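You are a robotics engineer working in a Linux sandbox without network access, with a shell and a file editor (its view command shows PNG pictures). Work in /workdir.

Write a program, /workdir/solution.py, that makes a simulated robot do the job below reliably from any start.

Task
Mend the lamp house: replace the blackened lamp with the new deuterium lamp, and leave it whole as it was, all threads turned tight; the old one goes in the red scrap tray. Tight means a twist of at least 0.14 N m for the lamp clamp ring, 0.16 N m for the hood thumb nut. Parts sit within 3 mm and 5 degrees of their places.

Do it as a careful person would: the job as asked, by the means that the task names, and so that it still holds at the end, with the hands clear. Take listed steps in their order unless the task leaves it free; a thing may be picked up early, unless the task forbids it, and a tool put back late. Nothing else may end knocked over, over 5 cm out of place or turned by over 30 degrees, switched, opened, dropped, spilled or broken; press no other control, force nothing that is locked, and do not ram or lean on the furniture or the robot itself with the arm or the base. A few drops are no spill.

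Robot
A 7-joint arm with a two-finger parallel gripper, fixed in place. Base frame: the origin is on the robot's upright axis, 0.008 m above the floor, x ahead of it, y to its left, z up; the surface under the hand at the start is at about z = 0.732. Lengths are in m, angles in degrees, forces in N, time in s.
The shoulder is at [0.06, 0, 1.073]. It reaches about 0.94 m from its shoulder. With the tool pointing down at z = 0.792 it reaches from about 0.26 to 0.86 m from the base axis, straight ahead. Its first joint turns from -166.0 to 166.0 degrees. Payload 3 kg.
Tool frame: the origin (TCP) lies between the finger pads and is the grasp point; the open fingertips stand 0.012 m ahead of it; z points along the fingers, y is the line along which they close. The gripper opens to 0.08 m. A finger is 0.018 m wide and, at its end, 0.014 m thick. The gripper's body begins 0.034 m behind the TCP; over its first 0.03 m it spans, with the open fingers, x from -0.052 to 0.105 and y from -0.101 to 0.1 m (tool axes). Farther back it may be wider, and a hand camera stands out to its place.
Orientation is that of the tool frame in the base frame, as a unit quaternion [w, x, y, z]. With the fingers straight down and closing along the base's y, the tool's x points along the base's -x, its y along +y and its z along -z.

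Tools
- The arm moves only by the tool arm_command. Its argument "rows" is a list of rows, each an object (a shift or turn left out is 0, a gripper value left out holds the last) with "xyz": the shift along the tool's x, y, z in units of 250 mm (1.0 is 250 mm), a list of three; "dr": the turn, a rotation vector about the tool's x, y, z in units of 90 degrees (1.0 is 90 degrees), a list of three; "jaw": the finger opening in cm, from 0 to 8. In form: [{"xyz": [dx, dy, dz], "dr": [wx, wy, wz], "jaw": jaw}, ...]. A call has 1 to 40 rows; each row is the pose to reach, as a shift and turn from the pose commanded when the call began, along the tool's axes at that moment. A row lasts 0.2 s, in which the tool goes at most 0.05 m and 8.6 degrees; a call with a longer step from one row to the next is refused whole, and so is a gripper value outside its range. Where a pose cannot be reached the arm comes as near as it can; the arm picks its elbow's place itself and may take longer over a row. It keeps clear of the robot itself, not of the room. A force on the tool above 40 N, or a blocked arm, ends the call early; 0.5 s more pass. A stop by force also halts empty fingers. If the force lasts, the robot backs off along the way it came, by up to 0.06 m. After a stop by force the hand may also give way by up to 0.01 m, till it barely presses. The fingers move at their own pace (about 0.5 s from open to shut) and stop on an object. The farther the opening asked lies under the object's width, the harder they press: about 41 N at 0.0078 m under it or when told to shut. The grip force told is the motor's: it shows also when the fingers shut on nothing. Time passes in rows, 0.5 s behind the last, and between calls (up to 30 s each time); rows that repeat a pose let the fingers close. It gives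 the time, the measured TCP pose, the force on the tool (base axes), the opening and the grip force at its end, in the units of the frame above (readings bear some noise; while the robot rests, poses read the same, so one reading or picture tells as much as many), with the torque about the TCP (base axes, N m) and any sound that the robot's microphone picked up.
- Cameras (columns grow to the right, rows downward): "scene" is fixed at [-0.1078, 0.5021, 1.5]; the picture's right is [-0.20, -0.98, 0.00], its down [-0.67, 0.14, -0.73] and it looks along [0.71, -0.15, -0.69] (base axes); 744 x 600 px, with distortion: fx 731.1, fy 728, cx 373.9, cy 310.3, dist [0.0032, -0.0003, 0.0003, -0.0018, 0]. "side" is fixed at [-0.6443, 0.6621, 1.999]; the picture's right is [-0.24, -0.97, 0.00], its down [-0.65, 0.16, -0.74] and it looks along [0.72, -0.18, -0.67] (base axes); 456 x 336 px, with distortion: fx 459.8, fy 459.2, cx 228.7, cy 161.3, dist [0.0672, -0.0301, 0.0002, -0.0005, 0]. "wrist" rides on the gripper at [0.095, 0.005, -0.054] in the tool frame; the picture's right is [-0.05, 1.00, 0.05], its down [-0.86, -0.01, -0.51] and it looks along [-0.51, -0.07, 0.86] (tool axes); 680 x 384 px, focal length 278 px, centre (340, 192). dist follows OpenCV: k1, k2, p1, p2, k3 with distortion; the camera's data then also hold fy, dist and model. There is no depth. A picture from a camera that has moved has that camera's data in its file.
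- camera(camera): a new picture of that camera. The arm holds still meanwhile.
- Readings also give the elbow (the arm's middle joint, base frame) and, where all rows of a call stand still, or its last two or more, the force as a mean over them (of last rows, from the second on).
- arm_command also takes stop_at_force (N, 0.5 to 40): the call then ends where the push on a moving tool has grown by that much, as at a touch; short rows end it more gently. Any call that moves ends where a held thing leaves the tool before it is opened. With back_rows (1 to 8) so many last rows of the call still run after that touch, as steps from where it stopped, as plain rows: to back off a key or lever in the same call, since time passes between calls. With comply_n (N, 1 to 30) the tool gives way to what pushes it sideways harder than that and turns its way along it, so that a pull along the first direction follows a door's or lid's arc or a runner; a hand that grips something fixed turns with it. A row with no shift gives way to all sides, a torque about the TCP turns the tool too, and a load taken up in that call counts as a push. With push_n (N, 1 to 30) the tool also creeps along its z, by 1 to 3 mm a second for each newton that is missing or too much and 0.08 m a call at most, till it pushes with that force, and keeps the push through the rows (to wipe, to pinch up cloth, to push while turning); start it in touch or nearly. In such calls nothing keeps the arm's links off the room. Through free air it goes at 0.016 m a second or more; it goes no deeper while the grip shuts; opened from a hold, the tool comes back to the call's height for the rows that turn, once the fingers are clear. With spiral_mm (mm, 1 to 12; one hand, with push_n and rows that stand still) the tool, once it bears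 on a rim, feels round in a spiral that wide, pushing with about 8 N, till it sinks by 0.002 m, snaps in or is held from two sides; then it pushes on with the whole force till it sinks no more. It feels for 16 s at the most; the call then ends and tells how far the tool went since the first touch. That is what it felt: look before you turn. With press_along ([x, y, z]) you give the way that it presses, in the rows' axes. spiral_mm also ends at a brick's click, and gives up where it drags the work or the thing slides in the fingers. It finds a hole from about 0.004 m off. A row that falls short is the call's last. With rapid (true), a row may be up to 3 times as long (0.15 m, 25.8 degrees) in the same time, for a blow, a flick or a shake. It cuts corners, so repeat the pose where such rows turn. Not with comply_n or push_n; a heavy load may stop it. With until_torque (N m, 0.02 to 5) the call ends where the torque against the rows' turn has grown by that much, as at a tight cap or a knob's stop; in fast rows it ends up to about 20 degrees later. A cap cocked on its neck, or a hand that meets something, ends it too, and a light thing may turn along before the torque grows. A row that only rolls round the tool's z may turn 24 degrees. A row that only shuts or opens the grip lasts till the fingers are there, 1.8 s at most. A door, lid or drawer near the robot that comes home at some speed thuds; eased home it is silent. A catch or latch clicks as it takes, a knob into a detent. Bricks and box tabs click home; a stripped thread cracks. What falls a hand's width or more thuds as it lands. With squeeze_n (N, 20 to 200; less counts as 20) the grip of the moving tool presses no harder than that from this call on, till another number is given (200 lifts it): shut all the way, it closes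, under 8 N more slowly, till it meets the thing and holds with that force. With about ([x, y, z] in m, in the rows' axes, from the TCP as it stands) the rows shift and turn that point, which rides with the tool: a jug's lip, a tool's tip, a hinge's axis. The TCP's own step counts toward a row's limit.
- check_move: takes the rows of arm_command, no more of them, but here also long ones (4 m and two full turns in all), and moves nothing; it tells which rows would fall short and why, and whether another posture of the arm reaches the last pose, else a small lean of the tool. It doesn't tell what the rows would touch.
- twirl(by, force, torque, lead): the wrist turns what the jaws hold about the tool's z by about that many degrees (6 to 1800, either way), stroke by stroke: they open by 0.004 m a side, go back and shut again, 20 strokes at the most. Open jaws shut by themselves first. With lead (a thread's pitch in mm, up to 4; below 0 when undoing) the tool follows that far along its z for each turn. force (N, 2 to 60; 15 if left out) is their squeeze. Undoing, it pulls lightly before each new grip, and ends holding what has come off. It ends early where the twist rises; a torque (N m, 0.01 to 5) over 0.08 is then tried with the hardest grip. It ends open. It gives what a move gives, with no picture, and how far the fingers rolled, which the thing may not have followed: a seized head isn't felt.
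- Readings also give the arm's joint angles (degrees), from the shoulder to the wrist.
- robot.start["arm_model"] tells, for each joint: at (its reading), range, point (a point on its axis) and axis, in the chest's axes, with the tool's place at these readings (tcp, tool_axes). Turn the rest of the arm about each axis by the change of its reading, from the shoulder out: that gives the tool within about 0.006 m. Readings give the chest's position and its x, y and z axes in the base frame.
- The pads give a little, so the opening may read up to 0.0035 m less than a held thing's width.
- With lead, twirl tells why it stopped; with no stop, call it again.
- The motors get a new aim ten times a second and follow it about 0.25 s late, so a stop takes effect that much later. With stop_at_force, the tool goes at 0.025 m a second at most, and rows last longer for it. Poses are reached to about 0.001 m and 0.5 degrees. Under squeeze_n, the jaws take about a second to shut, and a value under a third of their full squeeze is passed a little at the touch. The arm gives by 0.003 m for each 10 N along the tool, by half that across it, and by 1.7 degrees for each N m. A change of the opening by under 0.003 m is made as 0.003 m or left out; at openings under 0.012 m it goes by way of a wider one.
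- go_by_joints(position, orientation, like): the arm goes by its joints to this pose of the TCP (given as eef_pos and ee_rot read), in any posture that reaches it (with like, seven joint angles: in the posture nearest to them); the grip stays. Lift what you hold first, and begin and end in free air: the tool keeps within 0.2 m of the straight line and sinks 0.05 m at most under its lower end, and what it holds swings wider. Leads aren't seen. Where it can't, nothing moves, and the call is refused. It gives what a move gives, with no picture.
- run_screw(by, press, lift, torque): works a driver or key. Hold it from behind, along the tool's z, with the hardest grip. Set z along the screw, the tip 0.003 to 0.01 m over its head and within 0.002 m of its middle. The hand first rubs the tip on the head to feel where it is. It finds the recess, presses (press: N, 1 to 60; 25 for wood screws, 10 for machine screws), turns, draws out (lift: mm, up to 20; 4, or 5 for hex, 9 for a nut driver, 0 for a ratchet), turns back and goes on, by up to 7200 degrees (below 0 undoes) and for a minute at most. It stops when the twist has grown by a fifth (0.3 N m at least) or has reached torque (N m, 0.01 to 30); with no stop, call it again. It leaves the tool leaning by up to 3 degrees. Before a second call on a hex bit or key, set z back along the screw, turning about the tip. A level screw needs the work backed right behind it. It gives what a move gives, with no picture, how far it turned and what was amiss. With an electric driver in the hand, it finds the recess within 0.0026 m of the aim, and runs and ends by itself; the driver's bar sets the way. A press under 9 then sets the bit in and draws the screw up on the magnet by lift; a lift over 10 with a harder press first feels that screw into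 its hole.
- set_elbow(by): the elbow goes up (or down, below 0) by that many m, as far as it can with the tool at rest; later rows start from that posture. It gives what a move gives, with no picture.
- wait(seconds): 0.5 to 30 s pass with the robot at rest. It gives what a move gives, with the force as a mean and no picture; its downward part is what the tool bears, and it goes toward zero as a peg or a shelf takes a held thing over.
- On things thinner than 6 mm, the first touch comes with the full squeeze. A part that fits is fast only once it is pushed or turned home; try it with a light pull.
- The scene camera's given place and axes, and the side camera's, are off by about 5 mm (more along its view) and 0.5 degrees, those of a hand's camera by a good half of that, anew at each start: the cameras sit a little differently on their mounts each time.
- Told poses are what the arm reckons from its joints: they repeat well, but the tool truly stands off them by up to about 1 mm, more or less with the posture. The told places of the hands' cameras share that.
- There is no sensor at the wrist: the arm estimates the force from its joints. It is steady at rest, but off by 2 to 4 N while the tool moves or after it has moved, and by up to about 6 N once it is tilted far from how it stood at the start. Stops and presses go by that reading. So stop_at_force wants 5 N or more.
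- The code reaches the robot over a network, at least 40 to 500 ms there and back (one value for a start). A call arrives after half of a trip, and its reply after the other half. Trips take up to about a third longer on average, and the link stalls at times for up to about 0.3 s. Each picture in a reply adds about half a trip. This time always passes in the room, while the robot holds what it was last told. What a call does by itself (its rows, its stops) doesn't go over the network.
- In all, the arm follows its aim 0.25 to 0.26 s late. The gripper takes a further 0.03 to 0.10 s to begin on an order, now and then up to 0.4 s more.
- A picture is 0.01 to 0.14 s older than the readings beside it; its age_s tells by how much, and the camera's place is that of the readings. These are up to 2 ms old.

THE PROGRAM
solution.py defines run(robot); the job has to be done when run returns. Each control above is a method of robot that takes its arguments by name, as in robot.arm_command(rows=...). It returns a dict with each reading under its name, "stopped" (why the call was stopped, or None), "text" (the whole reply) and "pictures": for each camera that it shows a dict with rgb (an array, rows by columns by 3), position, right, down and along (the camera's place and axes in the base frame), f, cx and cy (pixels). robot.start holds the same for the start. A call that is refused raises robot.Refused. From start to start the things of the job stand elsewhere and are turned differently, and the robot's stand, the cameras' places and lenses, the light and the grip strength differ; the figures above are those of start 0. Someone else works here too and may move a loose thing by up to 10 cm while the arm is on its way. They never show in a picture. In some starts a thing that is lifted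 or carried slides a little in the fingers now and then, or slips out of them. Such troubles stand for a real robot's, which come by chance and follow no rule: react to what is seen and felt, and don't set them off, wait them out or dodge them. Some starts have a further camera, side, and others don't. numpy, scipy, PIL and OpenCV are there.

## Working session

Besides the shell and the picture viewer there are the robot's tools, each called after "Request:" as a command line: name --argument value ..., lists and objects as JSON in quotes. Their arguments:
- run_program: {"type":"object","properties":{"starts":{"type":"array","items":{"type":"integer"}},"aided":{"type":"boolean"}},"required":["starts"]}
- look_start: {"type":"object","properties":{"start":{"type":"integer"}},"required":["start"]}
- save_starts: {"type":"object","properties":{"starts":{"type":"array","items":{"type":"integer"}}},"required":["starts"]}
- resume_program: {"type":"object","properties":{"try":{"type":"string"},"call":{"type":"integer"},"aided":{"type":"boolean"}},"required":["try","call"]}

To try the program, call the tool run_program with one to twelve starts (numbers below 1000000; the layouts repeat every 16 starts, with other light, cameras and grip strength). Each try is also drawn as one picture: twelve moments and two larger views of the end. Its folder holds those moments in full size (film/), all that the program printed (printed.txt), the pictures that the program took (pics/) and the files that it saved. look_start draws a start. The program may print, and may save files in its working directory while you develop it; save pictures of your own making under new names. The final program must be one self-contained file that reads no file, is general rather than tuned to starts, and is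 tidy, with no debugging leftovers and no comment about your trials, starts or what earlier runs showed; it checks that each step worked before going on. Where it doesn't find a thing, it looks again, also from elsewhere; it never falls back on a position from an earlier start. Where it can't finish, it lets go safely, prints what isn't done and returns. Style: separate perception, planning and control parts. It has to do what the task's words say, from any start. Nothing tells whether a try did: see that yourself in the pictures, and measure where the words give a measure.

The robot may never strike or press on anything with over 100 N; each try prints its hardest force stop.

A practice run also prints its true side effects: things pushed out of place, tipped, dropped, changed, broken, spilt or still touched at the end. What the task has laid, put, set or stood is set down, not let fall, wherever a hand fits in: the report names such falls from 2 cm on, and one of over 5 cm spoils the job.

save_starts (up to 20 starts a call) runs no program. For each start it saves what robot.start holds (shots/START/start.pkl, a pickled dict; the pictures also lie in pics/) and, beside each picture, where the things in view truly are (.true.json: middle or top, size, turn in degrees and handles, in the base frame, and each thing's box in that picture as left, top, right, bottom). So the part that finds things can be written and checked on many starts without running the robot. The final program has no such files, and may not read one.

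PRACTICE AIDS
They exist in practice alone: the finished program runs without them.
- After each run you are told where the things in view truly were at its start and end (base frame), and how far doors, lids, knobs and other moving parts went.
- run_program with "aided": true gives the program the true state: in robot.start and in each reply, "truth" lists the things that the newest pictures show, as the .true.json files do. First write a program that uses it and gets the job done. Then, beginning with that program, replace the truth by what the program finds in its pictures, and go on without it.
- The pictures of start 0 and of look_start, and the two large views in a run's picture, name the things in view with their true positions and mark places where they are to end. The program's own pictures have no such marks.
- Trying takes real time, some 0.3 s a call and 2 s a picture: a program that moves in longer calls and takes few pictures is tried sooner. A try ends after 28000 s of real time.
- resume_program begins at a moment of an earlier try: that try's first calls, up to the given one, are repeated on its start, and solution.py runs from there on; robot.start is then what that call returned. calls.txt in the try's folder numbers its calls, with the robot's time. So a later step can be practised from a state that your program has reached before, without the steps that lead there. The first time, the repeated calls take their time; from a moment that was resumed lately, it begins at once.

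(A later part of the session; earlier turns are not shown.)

Request:
run_program --starts '[6,16,5]' --aided true

```text
start 6: the program ran to its end; ended at 939 s after 382 calls; force stops 0; side effects: none; picture: runs/016_start6/film.png
truly, at the start (base frame, m): new deuterium lamp middle [0.433, 0.47, 0.771], turned 1.0 degrees; lamp hood middle [0.604, 0.336, 0.816], turned -36.0 degrees; hood thumb nut middle [0.562, 0.367, 0.855], turned 76.0 degrees; hood thumb nut middle [0.646, 0.306, 0.856], turned -73.0 degrees; red scrap tray top [0.805, 0.166, 0.743], turned -63.0 degrees
truly, at the end (base frame, m): new deuterium lamp middle [0.605, 0.335, 0.805], turned -2.0 degrees; lamp hood middle [0.605, 0.335, 0.816], turned -36.0 degrees; hood thumb nut middle [0.564, 0.365, 0.855], turned -143.0 degrees; hood thumb nut middle [0.647, 0.304, 0.855], turned 97.0 degrees; blackened lamp middle [0.803, 0.163, 0.774], turned -60.0 degrees; red scrap tray top [0.805, 0.166, 0.743], turned -63.0 degrees; lamp house base middle [0.608, 0.333, 0.796], turned -36.0 degrees
0@0/0s 1@20/39s 2@42/124s 3@63/198s 4@77/228s 5@91/257s 6@141/406s 7@155/435s 8@172/468s 9@267/631s 10@285/666s 11@302/701s 12@340/820s 13@381/936s The lamp house is mended.

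start 16: the program crashed; ended at 924 s after 307 calls; force stops 0; side effects: lh ring is still touched; picture: runs/016_start16/film.png
truly, at the start (base frame, m): new deuterium lamp middle [0.363, 0.523, 0.763], turned -155.0 degrees; lamp hood middle [0.561, 0.398, 0.81], turned -44.0 degrees; hood thumb nut middle [0.523, 0.434, 0.851], turned 19.0 degrees; hood thumb nut middle [0.599, 0.362, 0.85], turned 131.0 degrees; red scrap tray top [0.753, 0.228, 0.736], turned -58.0 degrees; lamp holder middle [0.388, 0.668, 0.743], turned -20.0 degrees; lamp house base middle [0.564, 0.396, 0.789], turned -44.0 degrees
truly, at the end (base frame, m): new deuterium lamp middle [0.363, 0.523, 0.763], turned -155.0 degrees; heat shield middle [0.361, 0.259, 0.767], turned -49.0 degrees; lamp hood middle [0.581, 0.097, 0.784], turned -64.0 degrees; lamp clamp ring middle [0.562, 0.396, 0.86], turned -58.0 degrees; hood thumb nut middle [0.341, 0.38, 0.74], turned -2.0 degrees; hood thumb nut middle [0.481, 0.238, 0.74], turned 101.0 degrees; blackened lamp middle [0.561, 0.396, 0.798], turned -77.0 degrees; red scrap tray top [0.753, 0.228, 0.736], turned -58.0 degrees; lamp house base middle [0.564, 0.394, 0.789], turned -44.0 degrees; leaflet middle [0.679, 0.636, 0.875], turned -52.0 degrees; red scrap tray middle [0.753, 0.228, 0.747], turned -58.0 degrees; lamp holder middle [0.388, 0.668, 0.743], turned -20.0 degrees
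0@0/0s 1@20/39s 2@41/115s 3@62/194s 4@77/223s 5@91/250s Trouble: the thread does not come undone.
Trouble: the thread does not come undone.
Traceback (most recent call last):
  File "solution.py", line 1665, in run
    Job(robot).run()
    ~~~~~~~~~~~~~~^^
  File "solution.py", line 1376, in run
    while steps and self.attempt(steps[0][1], ATTEMPTS):
                    ~~~~~~~~~~~~^^^^^^^^^^^^^^^^^^^^^^^
  File "solution.py", line 1385, in attempt
    step()
    ~~~~^^
  File "solution.py", line 1751, in g
    fn()
    ~~^^
  File "solution.py", line 1628, in take_off
    self.park()
    ~~~~~~~~~^^
  File "solution.py", line 1684, in w
    try: r = _o(self, *a, **k)
             ~~^^^^^^^^^^^^^^^
  File "solution.py", line 1553, in park
    if not (tool := self.plan.parking(arm.held)):
                    ~~~~~~~~~~~~~~~~~^^^^^^^^^^
  File "solution.py", line 1684, in w
    try: r = _o(self, *a, **k)
             ~~^^^^^^^^^^^^^^^
  File "solution.py", line 1148, in parking
    if slack(tool) > 0.02 and self.can_put(tool, held):
                              ~~~~~~~~~~~~^^^^^^^^^^^^
  File "solution.py", line 1109, in can_put
    return slack(tool) > 0.003 and self.clearance(tool, opening_for(held, Pose())) >= 0
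                                                        ~~~~~~~~~~~^^^^^^^^^^^^^^
  File "solution.py", line 998, in opening_for
    return min(0.08, width_of(thing, tool) + 0.014)
                     ~~~~~~~~^^^^^^^^^^^^^
  File "solution.py", line 994, in width_of
    return np.ptp(points[(np.abs(points[:, 0]) < 0.009) & (np.abs(points[:, 2]) < 0.01), 1])
           ~~~~~~^^^^^^^^^^^^^^^^^^^^^^^^^^^^^^^^^^^^^^^^^^^^^^^^^^^^^^^^^^^^^^^^^^^^^^^^^^^
ValueError: zero-size array to reduction operation maximum which has no identity

start 5: the program ran to its end; ended at 1580 s after 624 calls; force stops 2, the hardest at 40 N; side effects: none; picture: runs/016_start5/film.png
truly, at the start (base frame, m): new deuterium lamp middle [0.533, 0.424, 0.778], turned -82.0 degrees; lamp hood middle [0.628, 0.098, 0.824], turned -74.0 degrees; hood thumb nut middle [0.614, 0.148, 0.864], turned -74.0 degrees; hood thumb nut middle [0.642, 0.047, 0.865], turned 50.0 degrees; red scrap tray top [0.744, -0.222, 0.75], turned -92.0 degrees; lamp holder middle [0.599, 0.33, 0.758], turned -29.0 degrees; lamp house base middle [0.629, 0.094, 0.804], turned -74.0 degrees
truly, at the end (base frame, m): new deuterium lamp middle [0.63, 0.099, 0.813], turned -100.0 degrees; lamp hood middle [0.63, 0.099, 0.824], turned 110.0 degrees; hood thumb nut middle [0.612, 0.149, 0.864], turned -13.0 degrees; hood thumb nut middle [0.647, 0.05, 0.864], turned 174.0 degrees; blackened lamp middle [0.744, -0.224, 0.782], turned -125.0 degrees; red scrap tray top [0.745, -0.223, 0.75], turned -92.0 degrees; lamp house base middle [0.631, 0.097, 0.804], turned -70.0 degrees; lamp holder middle [0.599, 0.33, 0.758], turned -29.0 degrees; leaflet middle [0.815, 0.245, 0.876], turned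 -85.0 degrees
0@0/0s 1@20/40s Trouble: the left nut slipped out of the fingers.
2@57/151s 3@76/217s 4@90/248s 5@104/278s Trouble: the thread does not come undone.
Trouble: the thread does not come undone.
6@273/813s 7@289/847s 8@306/882s 9@382/1042s 10@399/1077s Trouble: the hood slipped out of the fingers.
11@433/1153s 12@479/1294s Trouble: the left nut slipped out of the fingers.
Trouble: the left nut does not go home.
Trouble: the left nut slipped out of the fingers.
13@623/1577s The lamp house is mended.
```

```bash
cd /workdir && ls runs | tail -4 && grep -n "STEP\|MISHAP" runs/016_start5/log.txt | cut -c1-170
```

```text
015_start6
016_start16
016_start5
016_start6
1:[0 t=0] STEP 0 find the lamp house, the tray and the new lamp
33:[20 t=40] STEP 1 take off the left nut
56:[33 t=106]   pick left nut MISHAP the left nut slipped out of the fingers
61:[36 t=110] STEP 1 take off the left nut
107:[57 t=151] STEP 2 take off the right nut
146:[76 t=217] STEP 3 take off the hood
177:[90 t=248] STEP 4 take off the heat shield
208:[104 t=278] STEP 5 take off the clamp ring
288:[176 t=520]   undo MISHAP the thread does not come undone
289:[176 t=520]   pick clamp ring MISHAP the thread does not come undone
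293:[179 t=525] STEP 5 take off the clamp ring
373:[251 t=764]   undo MISHAP the thread does not come undone
374:[251 t=764]   pick clamp ring MISHAP the thread does not come undone
378:[254 t=770] STEP 5 take off the clamp ring
416:[273 t=813] STEP 6 put the old lamp in the scrap tray
453:[289 t=847] STEP 7 fit the new lamp
489:[306 t=882] STEP 8 fit the clamp ring
588:[382 t=1042] STEP 9 fit the heat shield
624:[399 t=1077] STEP 10 fit the hood
642:[407 t=1092]   approach base  MISHAP the hood slipped out of the fingers
643:[407 t=1092]   insert hood MISHAP the hood slipped out of the fingers
648:[410 t=1097] STEP 10 fit the hood
696:[433 t=1153] STEP 11 fit the right nut
771:[479 t=1294] STEP 12 fit the left nut
789:[487 t=1309]   approach base  MISHAP the left nut slipped out of the fingers
790:[487 t=1309]   insert left nut MISHAP the left nut slipped out of the fingers
795:[490 t=1314] STEP 12 fit the left nut
898:[558 t=1420]   insert left nut MISHAP the left nut does not go home
921:[570 t=1442] STEP 12 fit the left nut
939:[578 t=1455]   approach base  MISHAP the left nut slipped out of the fingers
940:[578 t=1455]   insert left nut MISHAP the left nut slipped out of the fingers
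945:[581 t=1459] STEP 12 fit the left nut
1016:[623 t=1577] STEP 13 check the result
```

View /workdir/runs/016_start6/film.png

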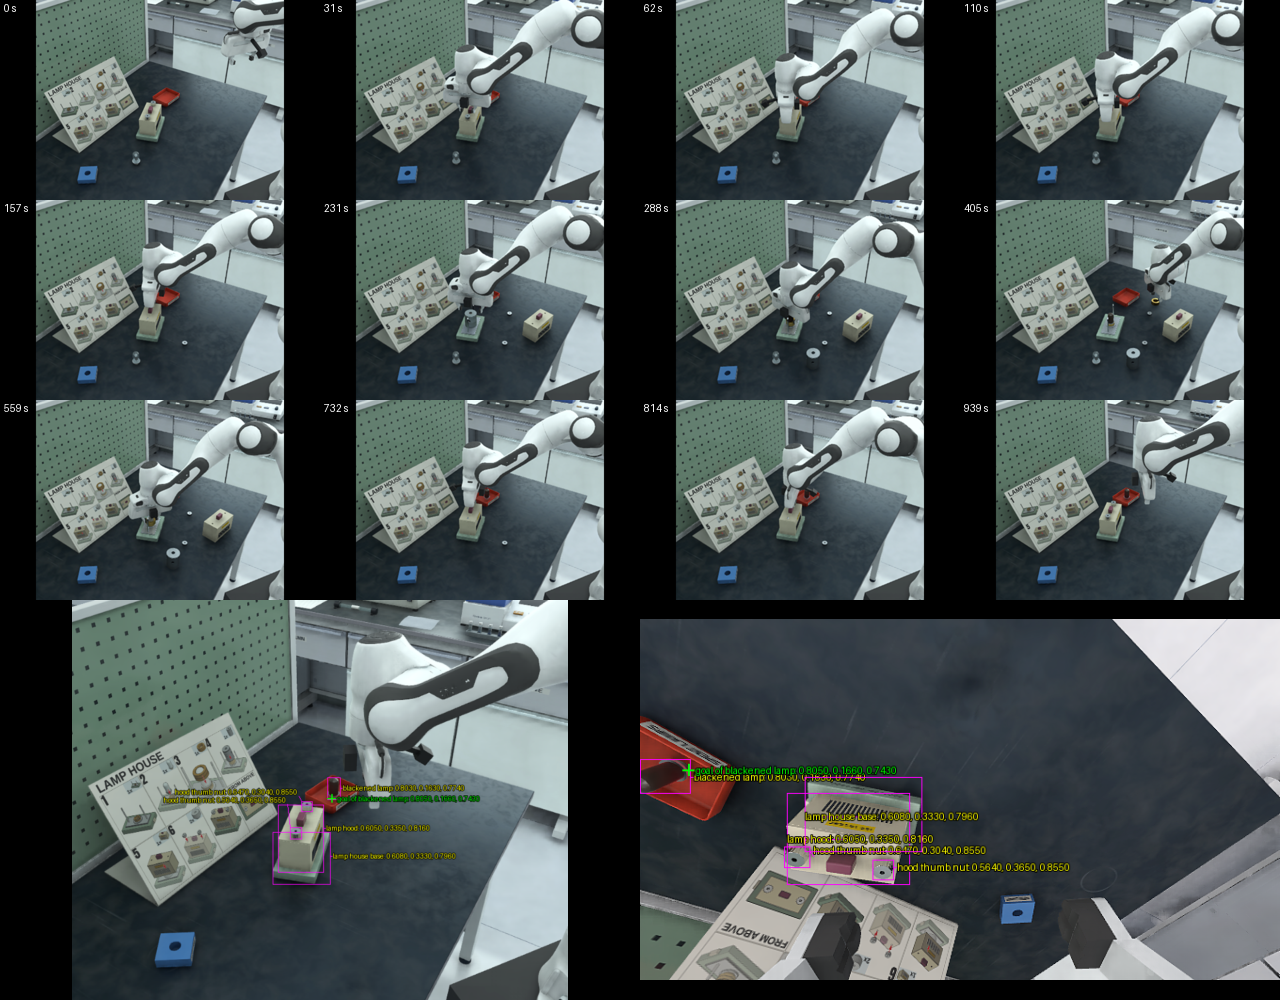

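```bash
cd /workdir && sed -n 208,232p runs/016_start5/log.txt | cut -c1-170; echo ...; sed -n 284,304p runs/016_start5/log.txt | cut -c1-170; echo ...; sed -n 378,415p runs/016_start5/log.txt | cut -c1-170
```

```text
[104 t=278] STEP 5 take off the clamp ring
[104 t=278]   grasp clamp ring@[628.3 98.9 787.4] yaw=-74.2 tilt=0.0 None -> [628.3 98.9 812.4] spin=66 tilt=0 cpu=0.2
[105 t=280]     . 8  [628.4 99.4 847.7] spin=66 tilt=0 e=[0.1 0.5 0.3] F=[-0.4 0.1 -1.3] Mz=-0.18 gap=80.0 g=0.1  
[106 t=280]     PIC 23 wrist left nut:true-est=[2 -3 -0] tilt 0/1
[106 t=280]      fit track 0.87 base d=[-0.4 0.9 0.0] [0.0 0.0 0.6]
[106 t=280]      fit check 0.92 clamp ring d=[-0.7 -0.0 1.2] [0.0 0.0 0.0]
[106 t=280]   grasp clamp ring@[628.3 98.9 787.4] yaw=-74.2 tilt=0.0 None -> [628.3 98.9 812.4] spin=66 tilt=0 cpu=0.2
[106 t=280]   approach clamp ring  -> [628.3 98.9 812.4] spin=66 tilt=0 cpu=0.5
[107 t=283]     . 2  [628.4 99.0 847.6] spin=66 tilt=0 e=[0.1 0.1 0.1] F=[-0.5 0.1 -1.6] Mz=-0.17 gap=59.2 g=0.1  
[108 t=286]     . 9 {'stop_at_force': 6} [628.9 98.6 812.2] spin=66 tilt=0 e=[0.6 -0.3 -0.2] F=[0.6 0.9 0.8] Mz=-0.03 gap=59.2 g=0.2  
[109 t=288]     . 2 {'squeeze_n': 28} [627.9 99.0 812.4] spin=66 tilt=0 e=[-0.4 0.1 -0.0] F=[-2.9 0.2 1.5] Mz=0.01 gap=45.2 g=24.8  
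[109 t=288]   take_hold clamp ring None -> clamp ring@[628.3 98.9 787.4] yaw=-74.2 tilt=0.0 cpu=0.5
[109 t=288]   sweep [0.62828561 0.09892557 0.81244983] 0.0542 65.9476 -> (33.9476, 67.9476) cpu=0.1
[110 t=291]     . 10  [627.9 100.3 812.2] spin=68 tilt=0 e=[-0.4 1.4 -3.9] F=[3.6 3.0 -8.1] Mz=-0.22 gap=45.5 g=25.1  
[111 t=295]     . 10  [627.9 99.5 812.4] spin=68 tilt=0 e=[-0.4 0.6 -3.8] F=[0.0 3.2 -10.0] Mz=-0.09 gap=44.9 g=25.3  
[112 t=298]     . 10  [627.9 99.4 812.8] spin=68 tilt=-0 e=[-0.4 0.5 -3.6] F=[-0.7 2.7 -6.6] Mz=0.02 gap=44.4 g=24.6  
[113 t=302]     . 10  [628.2 99.3 813.1] spin=68 tilt=0 e=[-0.1 0.4 -3.4] F=[0.1 2.4 -8.8] Mz=-0.1 gap=44.1 g=24.8  
[114 t=305]     . 10  [628.1 99.0 813.3] spin=68 tilt=0 e=[-0.2 0.1 -3.4] F=[1.3 3.3 -7.7] Mz=-0.15 gap=44.7 g=24.7  
[115 t=309]     . 10  [628.2 99.7 812.6] spin=68 tilt=-0 e=[-0.1 0.8 -4.2] F=[0.7 1.1 -8.2] Mz=-0.19 gap=45.2 g=25.2  
[116 t=312]     . 10  [628.2 99.4 812.7] spin=68 tilt=0 e=[-0.1 0.5 -4.2] F=[1.8 4.2 -10.2] Mz=-0.16 gap=45.5 g=25.0  
[117 t=316]     . 10  [628.3 99.2 813.0] spin=68 tilt=-0 e=[0.0 0.3 -4.1] F=[0.9 1.7 -10.5] Mz=-0.07 gap=45.2 g=24.8  
[118 t=319]     . 10  [628.1 99.0 813.7] spin=68 tilt=0 e=[-0.2 0.1 -3.5] F=[1.8 0.2 -8.1] Mz=-0.14 gap=44.7 g=24.8  
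[119 t=322]     . 10  [628.2 99.6 813.0] spin=68 tilt=-0 e=[-0.1 0.7 -4.4] F=[1.0 2.4 -10.7] Mz=-0.11 gap=44.4 g=24.8  
[120 t=326]     . 10  [628.1 98.8 813.3] spin=68 tilt=0 e=[-0.2 -0.1 -4.2] F=[2.4 0.2 -8.5] Mz=-0.11 gap=44.1 g=24.7  
[121 t=330]     . 10  [628.1 98.9 813.4] spin=68 tilt=0 e=[-0.2 -0.0 -4.2] F=[1.1 2.2 -8.8] Mz=-0.08 gap=44.7 g=25.5  
...
[173 t=509]     . 10  [628.7 99.0 822.0] spin=68 tilt=-0 e=[0.4 0.1 -3.0] F=[1.2 1.0 -1.7] Mz=-0.23 gap=44.9 g=24.8  
[174 t=513]     . 10  [628.8 99.3 821.7] spin=68 tilt=0 e=[0.5 0.4 -3.5] F=[0.6 -2.0 -1.4] Mz=-0.29 gap=44.4 g=25.0  
[175 t=516]     . 10  [628.5 99.1 821.6] spin=68 tilt=0 e=[0.2 0.2 -3.7] F=[0.5 -0.5 -1.9] Mz=-0.18 gap=43.8 g=25.5  
[176 t=520]     . 10  [629.1 98.9 821.8] spin=68 tilt=0 e=[0.8 -0.0 -3.6] F=[0.7 0.6 -1.5] Mz=-0.04 gap=44.4 g=24.5  
[176 t=520]   undo MISHAP the thread does not come undone
[176 t=520]   pick clamp ring MISHAP the thread does not come undone
[177 t=521]     . 1  [628.8 98.8 822.7] spin=68 tilt=0 e=[0.5 -0.1 -2.7] F=[0.7 0.4 -0.5] Mz=-0.05 gap=56.3 g=0.2  
[178 t=524]     . 8 {'stop_at_force': 6} [628.8 98.7 852.0] spin=68 tilt=0 e=[0.5 -0.2 -3.4] F=[1.7 -0.6 1.1] Mz=-0.32 gap=56.3 g=0.1  
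[179 t=525]     . 1  [628.9 98.8 852.2] spin=68 tilt=0 e=[0.6 -0.1 -3.2] F=[1.8 -0.6 1.2] Mz=-0.32 gap=80.0 g=0.0  
[179 t=525] STEP 5 take off the clamp ring
[179 t=525]   grasp clamp ring@[628.3 98.9 787.4] yaw=-74.2 tilt=0.0 None -> [628.3 98.9 812.4] spin=66 tilt=0 cpu=0.2
[180 t=526]     . 2  [628.8 98.7 843.9] spin=66 tilt=0 e=[0.5 -0.2 -3.5] F=[2.3 0.3 1.5] Mz=-0.07 gap=80.0 g=0.0  
[181 t=526]     PIC 24 wrist clamp ring:true-est=[-0 -2 3] tilt 0/0 left nut:true-est=[2 -3 -0] tilt 0/1 old lamp:true-est=[-0 -3 -0] tilt 0/0
[181 t=526]      fit track 0.87 base d=[0.7 -0.3 0.0] [0.0 0.0 0.8]
[181 t=526]      fit check 0.89 clamp ring d=[0.2 -1.0 5.4] [0.0 0.0 0.0]
[181 t=526]   grasp clamp ring@[628.3 98.9 787.4] yaw=-74.2 tilt=0.0 None -> [628.3 98.9 812.4] spin=66 tilt=0 cpu=0.2
[181 t=526]   approach clamp ring  -> [628.3 98.9 812.4] spin=66 tilt=0 cpu=0.5
[182 t=529]     . 2  [628.8 98.6 844.0] spin=66 tilt=0 e=[0.5 -0.3 -2.3] F=[2.2 0.1 1.5] Mz=-0.07 gap=59.2 g=0.0  
[183 t=532]     . 9 {'stop_at_force': 6} [628.6 99.5 811.0] spin=66 tilt=0 e=[0.3 0.6 -1.4] F=[0.3 1.9 1.1] Mz=-0.02 gap=59.2 g=0.1  
[184 t=534]     . 2 {'squeeze_n': 28} [628.5 99.5 811.0] spin=66 tilt=0 e=[0.2 0.6 -1.4] F=[0.3 1.9 0.5] Mz=-0.02 gap=44.9 g=24.8  
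[184 t=534]   take_hold clamp ring None -> clamp ring@[628.3 98.9 787.4] yaw=-74.2 tilt=0.0 cpu=0.5
...
[254 t=770] STEP 5 take off the clamp ring
[254 t=770]   grasp clamp ring@[628.3 98.9 787.4] yaw=-74.2 tilt=0.0 None -> [628.3 98.9 812.4] spin=66 tilt=0 cpu=0.2
[255 t=771]     . 2  [628.4 99.0 842.5] spin=66 tilt=-0 e=[0.1 0.1 -4.9] F=[-0.9 1.2 -0.4] Mz=-0.1 gap=79.8 g=0.0  
[256 t=771]     PIC 25 wrist clamp ring:true-est=[-0 -2 3] tilt 0/0 left nut:true-est=[2 -3 -0] tilt 0/1
[256 t=771]      fit track 0.85 base d=[0.5 0.5 0.0] [0.0 0.0 1.2]
[256 t=771]      fit check 0.93 clamp ring d=[-0.4 -1.4 5.5] [0.0 0.0 0.0]
[256 t=771]   grasp clamp ring@[628.8 99.4 787.4] yaw=-73.0 tilt=0.0 None -> [628.8 99.4 812.4] spin=67 tilt=0 cpu=0.2
[256 t=771]   approach clamp ring  -> [628.8 99.4 812.4] spin=67 tilt=0 cpu=0.5
[257 t=774]     . 2  [628.5 99.4 842.5] spin=67 tilt=-0 e=[-0.3 -0.0 -3.3] F=[-0.4 1.9 0.9] Mz=0.03 gap=59.7 g=0.1  
[258 t=777]     . 9 {'stop_at_force': 6} [629.2 99.5 811.0] spin=67 tilt=-0 e=[0.4 0.1 -1.4] F=[-0.5 0.8 7.1] Mz=0.07 gap=59.7 g=0.0  
[259 t=778]     . 2 {'squeeze_n': 28} [628.7 99.8 811.0] spin=67 tilt=-0 e=[-0.1 0.4 -1.4] F=[-3.6 1.0 7.5] Mz=-0.03 gap=45.2 g=25.3  
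[259 t=778]   take_hold clamp ring None -> clamp ring@[628.8 99.4 787.4] yaw=-73.0 tilt=0.0 cpu=0.5
[259 t=778]   sweep [0.62876694 0.09942041 0.81244983] 0.0542 67.1158 -> (35.1158, 69.1158) cpu=0.1
[260 t=782]     . 10  [628.8 99.8 812.5] spin=69 tilt=-0 e=[0.0 0.4 -3.6] F=[-0.8 1.1 -1.1] Mz=-0.18 gap=45.5 g=25.5  
[261 t=786]     . 10  [628.6 99.4 812.7] spin=69 tilt=-0 e=[-0.2 -0.0 -3.5] F=[-0.2 -0.6 -0.3] Mz=-0.18 gap=45.5 g=25.5  
[262 t=789]     . 10  [628.8 99.6 812.6] spin=69 tilt=-0 e=[0.0 0.2 -3.8] F=[1.4 0.0 0.6] Mz=-0.19 gap=45.5 g=24.9  
[263 t=790]     . 10  [628.8 99.6 810.9] spin=69 tilt=-0 e=[0.0 0.2 -0.0] F=[1.5 0.3 1.2] Mz=-0.07 gap=48.7 g=0.1 stopped in row 2: the force on the tool passed its limit
[264 t=794]     . 10  [628.5 99.4 816.3] spin=69 tilt=-0 e=[-0.3 -0.0 -0.4] F=[1.3 0.4 -0.6] Mz=-0.24 gap=44.9 g=25.6  
[264 t=794]   undo -> None cpu=0.0
[265 t=798]     . 17 {'stop_at_force': 6} [628.4 99.1 881.5] spin=69 tilt=-0 e=[-0.4 -0.3 -0.2] F=[1.5 -1.4 -1.7] Mz=-0.14 gap=44.9 g=26.0  
[266 t=798]     PIC 26 wrist clamp ring:true-est=[-0 -2 -2] tilt 0/0 left nut:true-est=[2 -3 -0] tilt 0/1
[266 t=798]      fit in_fingers 0.94 clamp ring d=[0.1 -0.3 -0.1] [-0.4 0.0 0.0]
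[266 t=798]      fit in_fingers 0.95 clamp ring d=[-0.5 -2.9 -0.9] [-8.7 1.7 -0.1]
[266 t=798]   in_fingers  clamp ring@[0.0 0.0 20.3] yaw=-27.8 tilt=179.7 -> clamp ring@[0.3 -0.1 20.4] yaw=-27.8 tilt=179.3 cpu=0.3
[266 t=798]   pick clamp ring -> None cpu=1.0
[266 t=798]   parking clamp ring@[0.3 -0.1 20.4] yaw=-27.8 tilt=179.3 -> [428.2 -141.0 765.9] spin=75 tilt=-1 cpu=0.1
[267 t=803]     . 14  [428.2 -141.0 784.7] spin=75 tilt=-1 e=[-0.0 -0.0 -1.2] F=[1.4 1.3 -0.1] Mz=-0.17 gap=44.9 g=26.5  
[268 t=803]     PIC 27 wrist clamp ring:true-est=[-1 -1 -2] tilt 0/0 left nut:true-est=[2 -3 -0] tilt 0/1
[268 t=803]      fit in_fingers 0.95 clamp ring d=[0.0 0.0 0.0] [0.0 0.0 -0.0]
[268 t=803]      fit in_fingers 0.96 clamp ring d=[-1.8 -2.5 -0.6] [-7.1 5.1 -0.0]
[268 t=803]   in_fingers  clamp ring@[0.3 -0.1 20.4] yaw=-27.8 tilt=179.3 -> clamp ring@[0.3 -0.1 20.4] yaw=-27.8 tilt=179.4 cpu=0.3
[269 t=806]     . 5 {'stop_at_force': 6} [428.7 -140.6 770.9] spin=75 tilt=-1 e=[0.5 0.4 -1.0] F=[0.8 0.1 -0.9] Mz=0.06 gap=44.9 g=25.1  
[270 t=808]     . 10 {'stop_at_force': 6} [429.0 -141.0 767.5] spin=75 tilt=-1 e=[0.8 -0.0 -0.0] F=[1.3 -0.4 -1.3] Mz=-0.09 gap=44.9 g=25.7 stopped in row 5: the force on
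[270 t=808]   land [428.2 -141.0 765.9] spin=75 tilt=-1 -> 0.0016 cpu=0.0
[271 t=809]     . 1  [429.0 -141.0 767.4] spin=75 tilt=-1 e=[0.8 -0.0 -0.1] F=[0.7 -0.7 -1.4] Mz=-0.1 gap=58.9 g=0.1  
[272 t=812]     . 8 {'stop_at_force': 6} [428.5 -140.7 796.9] spin=75 tilt=-1 e=[0.4 0.4 -0.6] F=[0.4 0.6 0.7] Mz=-0.39 gap=58.9 g=0.0  
[273 t=813]     . 1  [428.6 -140.9 796.8] spin=75 tilt=-1 e=[0.5 0.2 -0.7] F=[1.0 0.3 1.0] Mz=-0.32 gap=80.0 g=0.1  
[273 t=813]   park -> None cpu=0.5
```

```bash
cd /workdir && grep -n "sweep\|STEP 5\|undo\|tighten" runs/016_start16/log.txt runs/016_start6/log.txt runs/016_start5/log.txt| cut -c10-150; tail -22 runs/016_start16/log.txt | cut -c1-190
```

```text
start16/log.txt:46:[25 t=46]   sweep [0.52305176 0.43410776 0.85607596] 0.0322 92.9060 -> (-97.0940, 208.9060) cpu=0.5
start16/log.txt:54:[32 t=101]   undo -> None cpu=0.1
start16/log.txt:86:[46 t=124]   sweep [0.59839984 0.36150931 0.85607596] 0.0316 132.1916 -> (-97.8084, 208.1916) cpu=0.4
start16/log.txt:94:[53 t=179]   undo -> None cpu=0.1
start16/log.txt:177:[91 t=250] STEP 5 take off the clamp ring
start16/log.txt:189:[96 t=258]   sweep [0.56087456 0.39629649 0.79739163] 0.0542 67.1252 -> (35.1252, 69.1252) cpu=0.1
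start16/log.txt:257:[163 t=481]   undo MISHAP the thread does not come undone
start16/log.txt:258:[163 t=481]   pick clamp ring MISHAP the thread does not come undone
start16/log.txt:262:[166 t=485] STEP 5 take off the clamp ring
start16/log.txt:274:[171 t=493]   sweep [0.56087456 0.39629649 0.79739163] 0.0531 67.1252 -> (35.1252, 69.1252) cpu=0.1
start16/log.txt:342:[238 t=713]   undo MISHAP the thread does not come undone
start16/log.txt:343:[238 t=713]   pick clamp ring MISHAP the thread does not come undone
start16/log.txt:347:[241 t=717] STEP 5 take off the clamp ring
start16/log.txt:359:[246 t=725]   sweep [0.56087456 0.39629649 0.79739163] 0.0531 67.1252 -> (35.1252, 69.1252) cpu=0.1
start16/log.txt:419:[305 t=920]   undo -> None cpu=0.2
start6/log.txt:46:[25 t=47]   sweep [0.56247459 0.36644072 0.86118378] 0.0312 107.9117 -> (-96.0883, 209.9117) cpu=0.5
start6/log.txt:55:[33 t=110]   undo -> None cpu=0.1
start6/log.txt:87:[47 t=133]   sweep [0.64660544 0.30532198 0.86118378] 0.0315 146.4961 -> (-97.5039, 208.4961) cpu=0.5
start6/log.txt:94:[53 t=181]   undo -> None cpu=0.1
start6/log.txt:178:[91 t=257] STEP 5 take off the clamp ring
start6/log.txt:190:[96 t=266]   sweep [0.60454001 0.33588135 0.80265878] 0.0534 82.3356 -> (50.3356, 84.3356) cpu=0.1
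start6/log.txt:226:[131 t=387]   undo -> None cpu=0.1
start6/log.txt:343:[184 t=496]   sweep [0.60454001 0.33588135 0.80364437] 0.0522 164.7940 -> (140.7940, 172.7940) cpu=0.1
start6/log.txt:348:[186 t=500]   sweep [0.60454001 0.33588135 0.80364437] 0.0522 140.8494 -> (140.8494, 172.8494) cpu=0.1
start6/log.txt:425:[262 t=624]   tighten 1151.5144 -> 949.2904 cpu=0.2
start6/log.txt:535:[314 t=724]   sweep [0.64660544 0.30532198 0.86118378] 0.0318 143.0817 -> (-96.9183, 209.0817) cpu=0.4
start6/log.txt:540:[316 t=728]   sweep [0.64660544 0.30532198 0.86118378] 0.0318 53.0951 -> (-96.9049, 209.0951) cpu=0.4
start6/log.txt:560:[335 t=814]   tighten 2014.0554 -> 2325.0746 cpu=0.1
start6/log.txt:602:[354 t=846]   sweep [0.56390897 0.36491369 0.86118378] 0.0312 133.8344 -> (-96.1656, 209.8344) cpu=0.4
start6/log.txt:607:[356 t=850]   sweep [0.56390897 0.36491369 0.86118378] 0.0312 43.8636 -> (-96.1364, 209.8636) cpu=0.5
start6/log.txt:628:[376 t=930]   tighten 2382.5829 -> 2317.9628 cpu=0.1
start5/log.txt:46:[25 t=48]   sweep [0.6138358  0.1499137  0.87147064] 0.0319 90.6748 -> (-97.3252, 208.6748) cpu=0.5
start5/log.txt:54:[32 t=104]   undo -> None cpu=0.1
start5/log.txt:85:[47 t=128]   sweep [0.6138358  0.1499137  0.87147064] 0.0319 105.7018 -> (-96.2982, 209.7018) cpu=0.5
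start5/log.txt:87:[48 t=135]   undo -> None cpu=0.0
start5/log.txt:119:[62 t=160]   sweep [0.64273543 0.04793745 0.87147064] 0.0325 131.1214 -> (-96.8786, 209.1214) cpu=0.5
start5/log.txt:125:[67 t=200]   undo -> None cpu=0.0
start5/log.txt:208:[104 t=278] STEP 5 take off the clamp ring
start5/log.txt:220:[109 t=288]   sweep [0.62828561 0.09892557 0.81244983] 0.0542 65.9476 -> (33.9476, 67.9476) cpu=0.1
start5/log.txt:288:[176 t=520]   undo MISHAP the thread does not come undone
start5/log.txt:289:[176 t=520]   pick clamp ring MISHAP the thread does not come undone
start5/log.txt:293:[179 t=525] STEP 5 take off the clamp ring
start5/log.txt:305:[184 t=534]   sweep [0.62828561 0.09892557 0.81244983] 0.0539 65.9476 -> (33.9476, 67.9476) cpu=0.1
start5/log.txt:373:[251 t=764]   undo MISHAP the thread does not come undone
start5/log.txt:374:[251 t=764]   pick clamp ring MISHAP the thread does not come undone
start5/log.txt:378:[254 t=770] STEP 5 take off the clamp ring
start5/log.txt:390:[259 t=778]   sweep [0.62876694 0.09942041 0.81244983] 0.0542 67.1158 -> (35.1158, 69.1158) cpu=0.1
start5/log.txt:396:[264 t=794]   undo -> None cpu=0.0
start5/log.txt:517:[318 t=911]   sweep [0.62876694 0.09942041 0.8130793 ] 0.0542 156.9787 -> (124.9787, 158.9787) cpu=0.1
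start5/log.txt:522:[320 t=915]   sweep [0.62876694 0.09942041 0.8130793 ] 0.0542 125.0011 -> (125.0011, 159.0011) cpu=0.1
start5/log.txt:580:[377 t=1035]   tighten 1125.0258 -> 911.3507 cpu=0.2
start5/log.txt:724:[445 t=1181]   sweep [0.64428882 0.04874836 0.87147064] 0.0322 129.7575 -> (-96.2425, 209.7575) cpu=0.4
start5/log.txt:732:[450 t=1192]   sweep [0.64428882 0.04874836 0.87147064] 0.0322 129.7670 -> (-96.2330, 209.7670) cpu=0.4
start5/log.txt:740:[455 t=1203]   sweep [0.64428882 0.04874836 0.87147064] 0.0322 129.6613 -> (-96.3387, 209.6613) cpu=0.4
start5/log.txt:745:[457 t=1208]   sweep [0.64428882 0.04874836 0.87147064] 0.0319 39.6529 -> (-96.3471, 209.6529) cpu=0.5
start5/log.txt:763:[474 t=1287]   tighten 1372.5476 -> 1881.8282 cpu=0.1
start5/log.txt:985:[599 t=1494]   sweep [0.61208062 0.14982472 0.87147064] 0.0319 121.4431 -> (-96.5569, 209.4431) cpu=0.5
start5/log.txt:990:[601 t=1498]   sweep [0.61208062 0.14982472 0.87147064] 0.0319 31.3310 -> (-96.6690, 209.3310) cpu=0.5
start5/log.txt:1008:[618 t=1571]   tighten 1498.1761 -> 1859.4965 cpu=0.1
[291 t=873]     . 10  [560.8 395.7 801.8] spin=69 tilt=0 e=[-0.1 -0.6 -5.5] F=[-1.0 -0.2 -1.5] Mz=-0.09 gap=43.8 g=24.3  
[292 t=877]     . 10  [560.8 395.7 802.2] spin=69 tilt=0 e=[-0.1 -0.6 -5.2] F=[0.6 -0.4 -1.1] Mz=0.07 gap=43.8 g=23.6  
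[293 t=880]     . 10  [560.8 396.3 802.5] spin=69 tilt=0 e=[-0.1 0.0 -5.0] F=[-1.3 -0.6 -1.2] Mz=-0.02 gap=43.8 g=24.0  
[294 t=883]     . 10  [560.7 396.0 802.4] spin=69 tilt=0 e=[-0.2 -0.3 -5.3] F=[0.2 -0.4 -1.0] Mz=-0.04 gap=43.8 g=24.3  
[295 t=887]     . 10  [560.8 395.7 802.8] spin=69 tilt=0 e=[-0.1 -0.6 -5.0] F=[-0.3 0.0 -0.7] Mz=0.0 gap=43.8 g=23.1  
[296 t=890]     . 10  [560.6 396.0 802.5] spin=69 tilt=0 e=[-0.3 -0.3 -5.5] F=[-0.6 -1.2 -0.8] Mz=-0.15 gap=43.8 g=23.3  
[297 t=893]     . 10  [560.8 395.8 803.1] spin=69 tilt=0 e=[-0.1 -0.5 -5.0] F=[-0.3 -1.5 -1.9] Mz=-0.08 gap=43.8 g=23.2  
[298 t=897]     . 10  [560.7 395.7 802.9] spin=69 tilt=-0 e=[-0.2 -0.6 -5.4] F=[-0.7 0.1 -1.0] Mz=-0.02 gap=43.8 g=23.1  
[299 t=900]     . 10  [560.9 395.6 803.1] spin=69 tilt=0 e=[0.0 -0.7 -5.3] F=[-0.8 -0.9 -1.7] Mz=-0.06 gap=43.8 g=23.1  
[300 t=903]     . 10  [560.4 396.2 803.2] spin=69 tilt=0 e=[-0.5 -0.1 -5.3] F=[-1.0 -0.7 -2.2] Mz=0.03 gap=43.8 g=23.7  
[301 t=907]     . 10  [560.6 395.9 802.8] spin=69 tilt=-0 e=[-0.3 -0.4 -5.9] F=[-0.7 -0.1 -2.2] Mz=0.01 gap=43.8 g=23.4  
[302 t=910]     . 10  [560.7 396.2 802.9] spin=69 tilt=0 e=[-0.2 -0.1 -5.9] F=[-0.5 0.5 -0.8] Mz=-0.05 gap=43.8 g=24.7  
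[303 t=913]     . 10  [560.6 395.8 803.3] spin=69 tilt=0 e=[-0.3 -0.5 -5.7] F=[-0.7 0.3 -0.9] Mz=-0.08 gap=43.8 g=25.4  
[304 t=916]     . 10  [560.6 396.0 802.9] spin=69 tilt=0 e=[0.0 0.0 0.0] F=[-1.0 -0.7 -1.5] Mz=0.0 gap=44.4 g=25.5  
[305 t=920]     . 10  [561.2 396.0 809.7] spin=69 tilt=0 e=[0.3 -0.3 0.5] F=[-1.2 -1.0 -1.5] Mz=-0.12 gap=43.8 g=24.9  
[305 t=920]   undo -> None cpu=0.2
[306 t=924]     . 18 {'stop_at_force': 6} [561.7 396.6 879.9] spin=69 tilt=0 e=[0.8 0.3 0.7] F=[-1.9 0.6 -1.2] Mz=-0.06 gap=43.8 g=25.2  
[307 t=924]     PIC 22 wrist clamp ring:true-est=[0 -1 -1] tilt 0/0 left nut:true-est=[1 3 1] tilt 0/0
[307 t=924]      fit in_fingers 0.95 clamp ring d=[0.4 -0.9 -0.6] [-0.6 -0.3 0.0]
[307 t=924]      fit in_fingers 0.97 clamp ring d=[1.5 -4.6 -1.7] [-8.7 -2.8 0.0]
[307 t=924]   in_fingers  clamp ring@[-0.4 0.0 28.1] yaw=-28.1 tilt=180.0 -> clamp ring@[0.6 -0.1 28.7] yaw=-28.1 tilt=179.3 cpu=0.3
[307 t=924]   pick clamp ring -> None cpu=1.2
```

```bash
cd /workdir && for r in 5 16 6; do echo "== $r"; awk '/STEP 5/{c++} c==1' runs/016_start$r/log.txt | grep "\. 10  \[" | head -68 | sed -E 's/.*\. 10  \[[^ ]+ [^ ]+ ([0-9.]+)\].*e=\[[^ ]+ [^ ]+ ([-0-9.]+)\] F=\[[^ ]+ [^ ]+ ([-0-9.]+)\].*/\1,\2,\3/' | tr '\n' ' '; echo; done
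```

```text
== 5
812.2,-3.9,-8.1 812.4,-3.8,-10.0 812.8,-3.6,-6.6 813.1,-3.4,-8.8 813.3,-3.4,-7.7 812.6,-4.2,-8.2 812.7,-4.2,-10.2 813.0,-4.1,-10.5 813.7,-3.5,-8.1 813.0,-4.4,-10.7 813.3,-4.2,-8.5 813.4,-4.2,-8.8 813.9,-3.9,-6.4 813.3,-4.6,-8.1 813.7,-4.4,-6.8 813.4,-4.8,-11.0 813.8,-4.6,-7.7 813.8,-4.7,-9.6 814.0,-4.6,-11.5 814.5,-4.3,-8.4 814.5,-4.4,-7.8 814.6,-4.5,-7.2 814.4,-4.8,-9.3 814.4,-4.9,-8.5 814.9,-4.6,-7.4 814.9,-4.7,-6.9 815.5,-4.3,-6.8 818.4,-1.5,-0.6 818.2,-1.9,-0.1 818.2,-2.0,-0.4 818.7,-1.6,0.0 818.6,-1.9,-2.2 818.7,-1.9,-1.1 818.9,-1.9,-1.5 818.7,-2.2,-1.3 819.2,-1.8,-2.5 818.9,-2.3,-1.1 819.0,-2.3,-1.0 819.2,-2.3,-2.5 819.2,-2.4,-0.1 819.3,-2.5,-0.4 819.6,-2.3,-0.9 819.4,-2.6,-0.3 819.3,-2.9,-1.3 819.4,-2.9,0.2 819.5,-3.0,-0.7 819.6,-3.0,-1.3 820.6,-2.1,-0.9 820.8,-2.1,-0.5 820.8,-2.2,-2.0 820.9,-2.3,-1.2 820.4,-2.9,0.7 820.3,-3.2,-1.3 820.4,-3.2,-1.9 820.7,-3.0,-0.6 821.2,-2.7,-1.0 821.4,-2.6,-0.8 821.0,-3.2,1.3 821.1,-3.2,0.4 821.0,-3.4,-0.4 821.0,-3.6,-0.9 822.0,-2.7,-0.6 821.6,-3.3,0.3 822.0,-3.0,-1.7 821.7,-3.5,-1.4 821.6,-3.7,-1.9 821.8,-3.6,-1.5 
== 16
798.3,-2.7,-6.1 798.4,-2.8,-5.4 798.7,-2.6,-5.4 798.4,-3.1,-5.5 798.4,-3.2,-6.1 798.5,-3.2,-5.8 798.8,-3.1,-5.6 798.6,-3.4,-6.9 798.9,-3.3,-5.0 799.0,-3.3,-6.2 798.4,-4.0,-8.0 799.2,-3.4,-5.0 799.5,-3.2,-5.8 799.5,-3.4,-5.7 799.5,-3.5,-5.4 799.8,-3.4,-6.8 800.0,-3.3,-6.3 800.0,-3.4,-5.3 800.0,-3.6,-5.7 799.5,-4.2,-8.2 799.7,-4.2,-7.7 800.1,-3.9,-5.1 800.6,-3.5,-6.9 800.7,-3.6,-7.0 800.6,-3.8,-5.2 800.5,-4.1,-5.4 801.1,-3.6,-5.2 801.0,-3.9,-6.0 801.1,-3.9,-4.9 801.2,-3.9,-6.0 800.7,-4.6,-5.6 801.5,-3.9,-5.2 801.8,-3.8,-5.5 801.9,-3.8,-7.3 801.5,-4.3,-6.4 801.4,-4.6,-6.1 801.9,-4.2,-6.0 801.4,-4.9,-7.7 804.4,-2.0,-0.4 804.5,-2.1,-0.4 804.9,-1.8,-1.6 804.9,-1.9,-0.3 805.1,-1.9,-1.7 805.0,-2.1,-0.4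 805.6,-1.7,-0.3 805.8,-1.6,-0.1 806.1,-1.4,-1.5 805.4,-2.3,-1.1 805.8,-2.0,-1.0 805.9,-2.1,-1.6 805.9,-2.2,-1.4 806.0,-2.3,0.0 806.2,-2.2,-1.0 806.1,-2.4,-0.5 806.8,-1.9,-2.2 806.4,-2.4,-1.2 806.9,-2.1,-1.4 806.8,-2.3,-0.3 807.0,-2.2,-1.4 807.0,-2.4,-1.7 807.1,-2.4,-1.8 806.9,-2.8,-0.8 807.2,-2.6,-1.1 807.2,-2.8,-0.7 807.2,-2.9,-0.4 807.5,-2.7,-0.6 807.7,-2.7,-0.9 
== 6
802.6,-3.7,-6.5 803.0,-3.4,-9.0 803.5,-3.1,-6.0 803.5,-3.2,-7.4 803.2,-3.7,-7.6 803.6,-3.4,-8.2 804.1,-3.1,-6.3 804.4,-2.9,-6.0 804.2,-3.2,-6.0 804.6,-3.0,-6.8 804.1,-3.6,-7.4 804.3,-3.6,-6.8 804.3,-3.7,-8.2 804.8,-3.3,-8.7 804.1,-4.2,-9.6 804.5,-3.9,-8.1 804.6,-4.0,-8.7 805.1,-3.6,-9.8 804.4,-4.5,-9.3 804.9,-4.1,-8.2 804.7,-4.4,-9.2 805.6,-3.7,-8.4 805.1,-4.3,-7.2 805.6,-4.0,-8.3 805.3,-4.4,-8.9 805.6,-4.2,-8.5 806.1,-3.9,-6.7 805.6,-4.5,-7.0 806.3,-4.0,-7.3 809.3,-1.1,-1.7 809.1,-1.5,-2.1 809.4,-1.3,-1.6 809.2,-1.6,-2.3 809.6,-1.4,-1.8 810.1,-1.0,-2.3 852.6,-0.7,0.1 796.7,0.4,0.5 805.5,-3.6,-10.2 901.6,-0.4,-1.7 867.3,-3.9,-5.2 867.7,-0.0,0.0 867.5,-3.7,-8.5 
```

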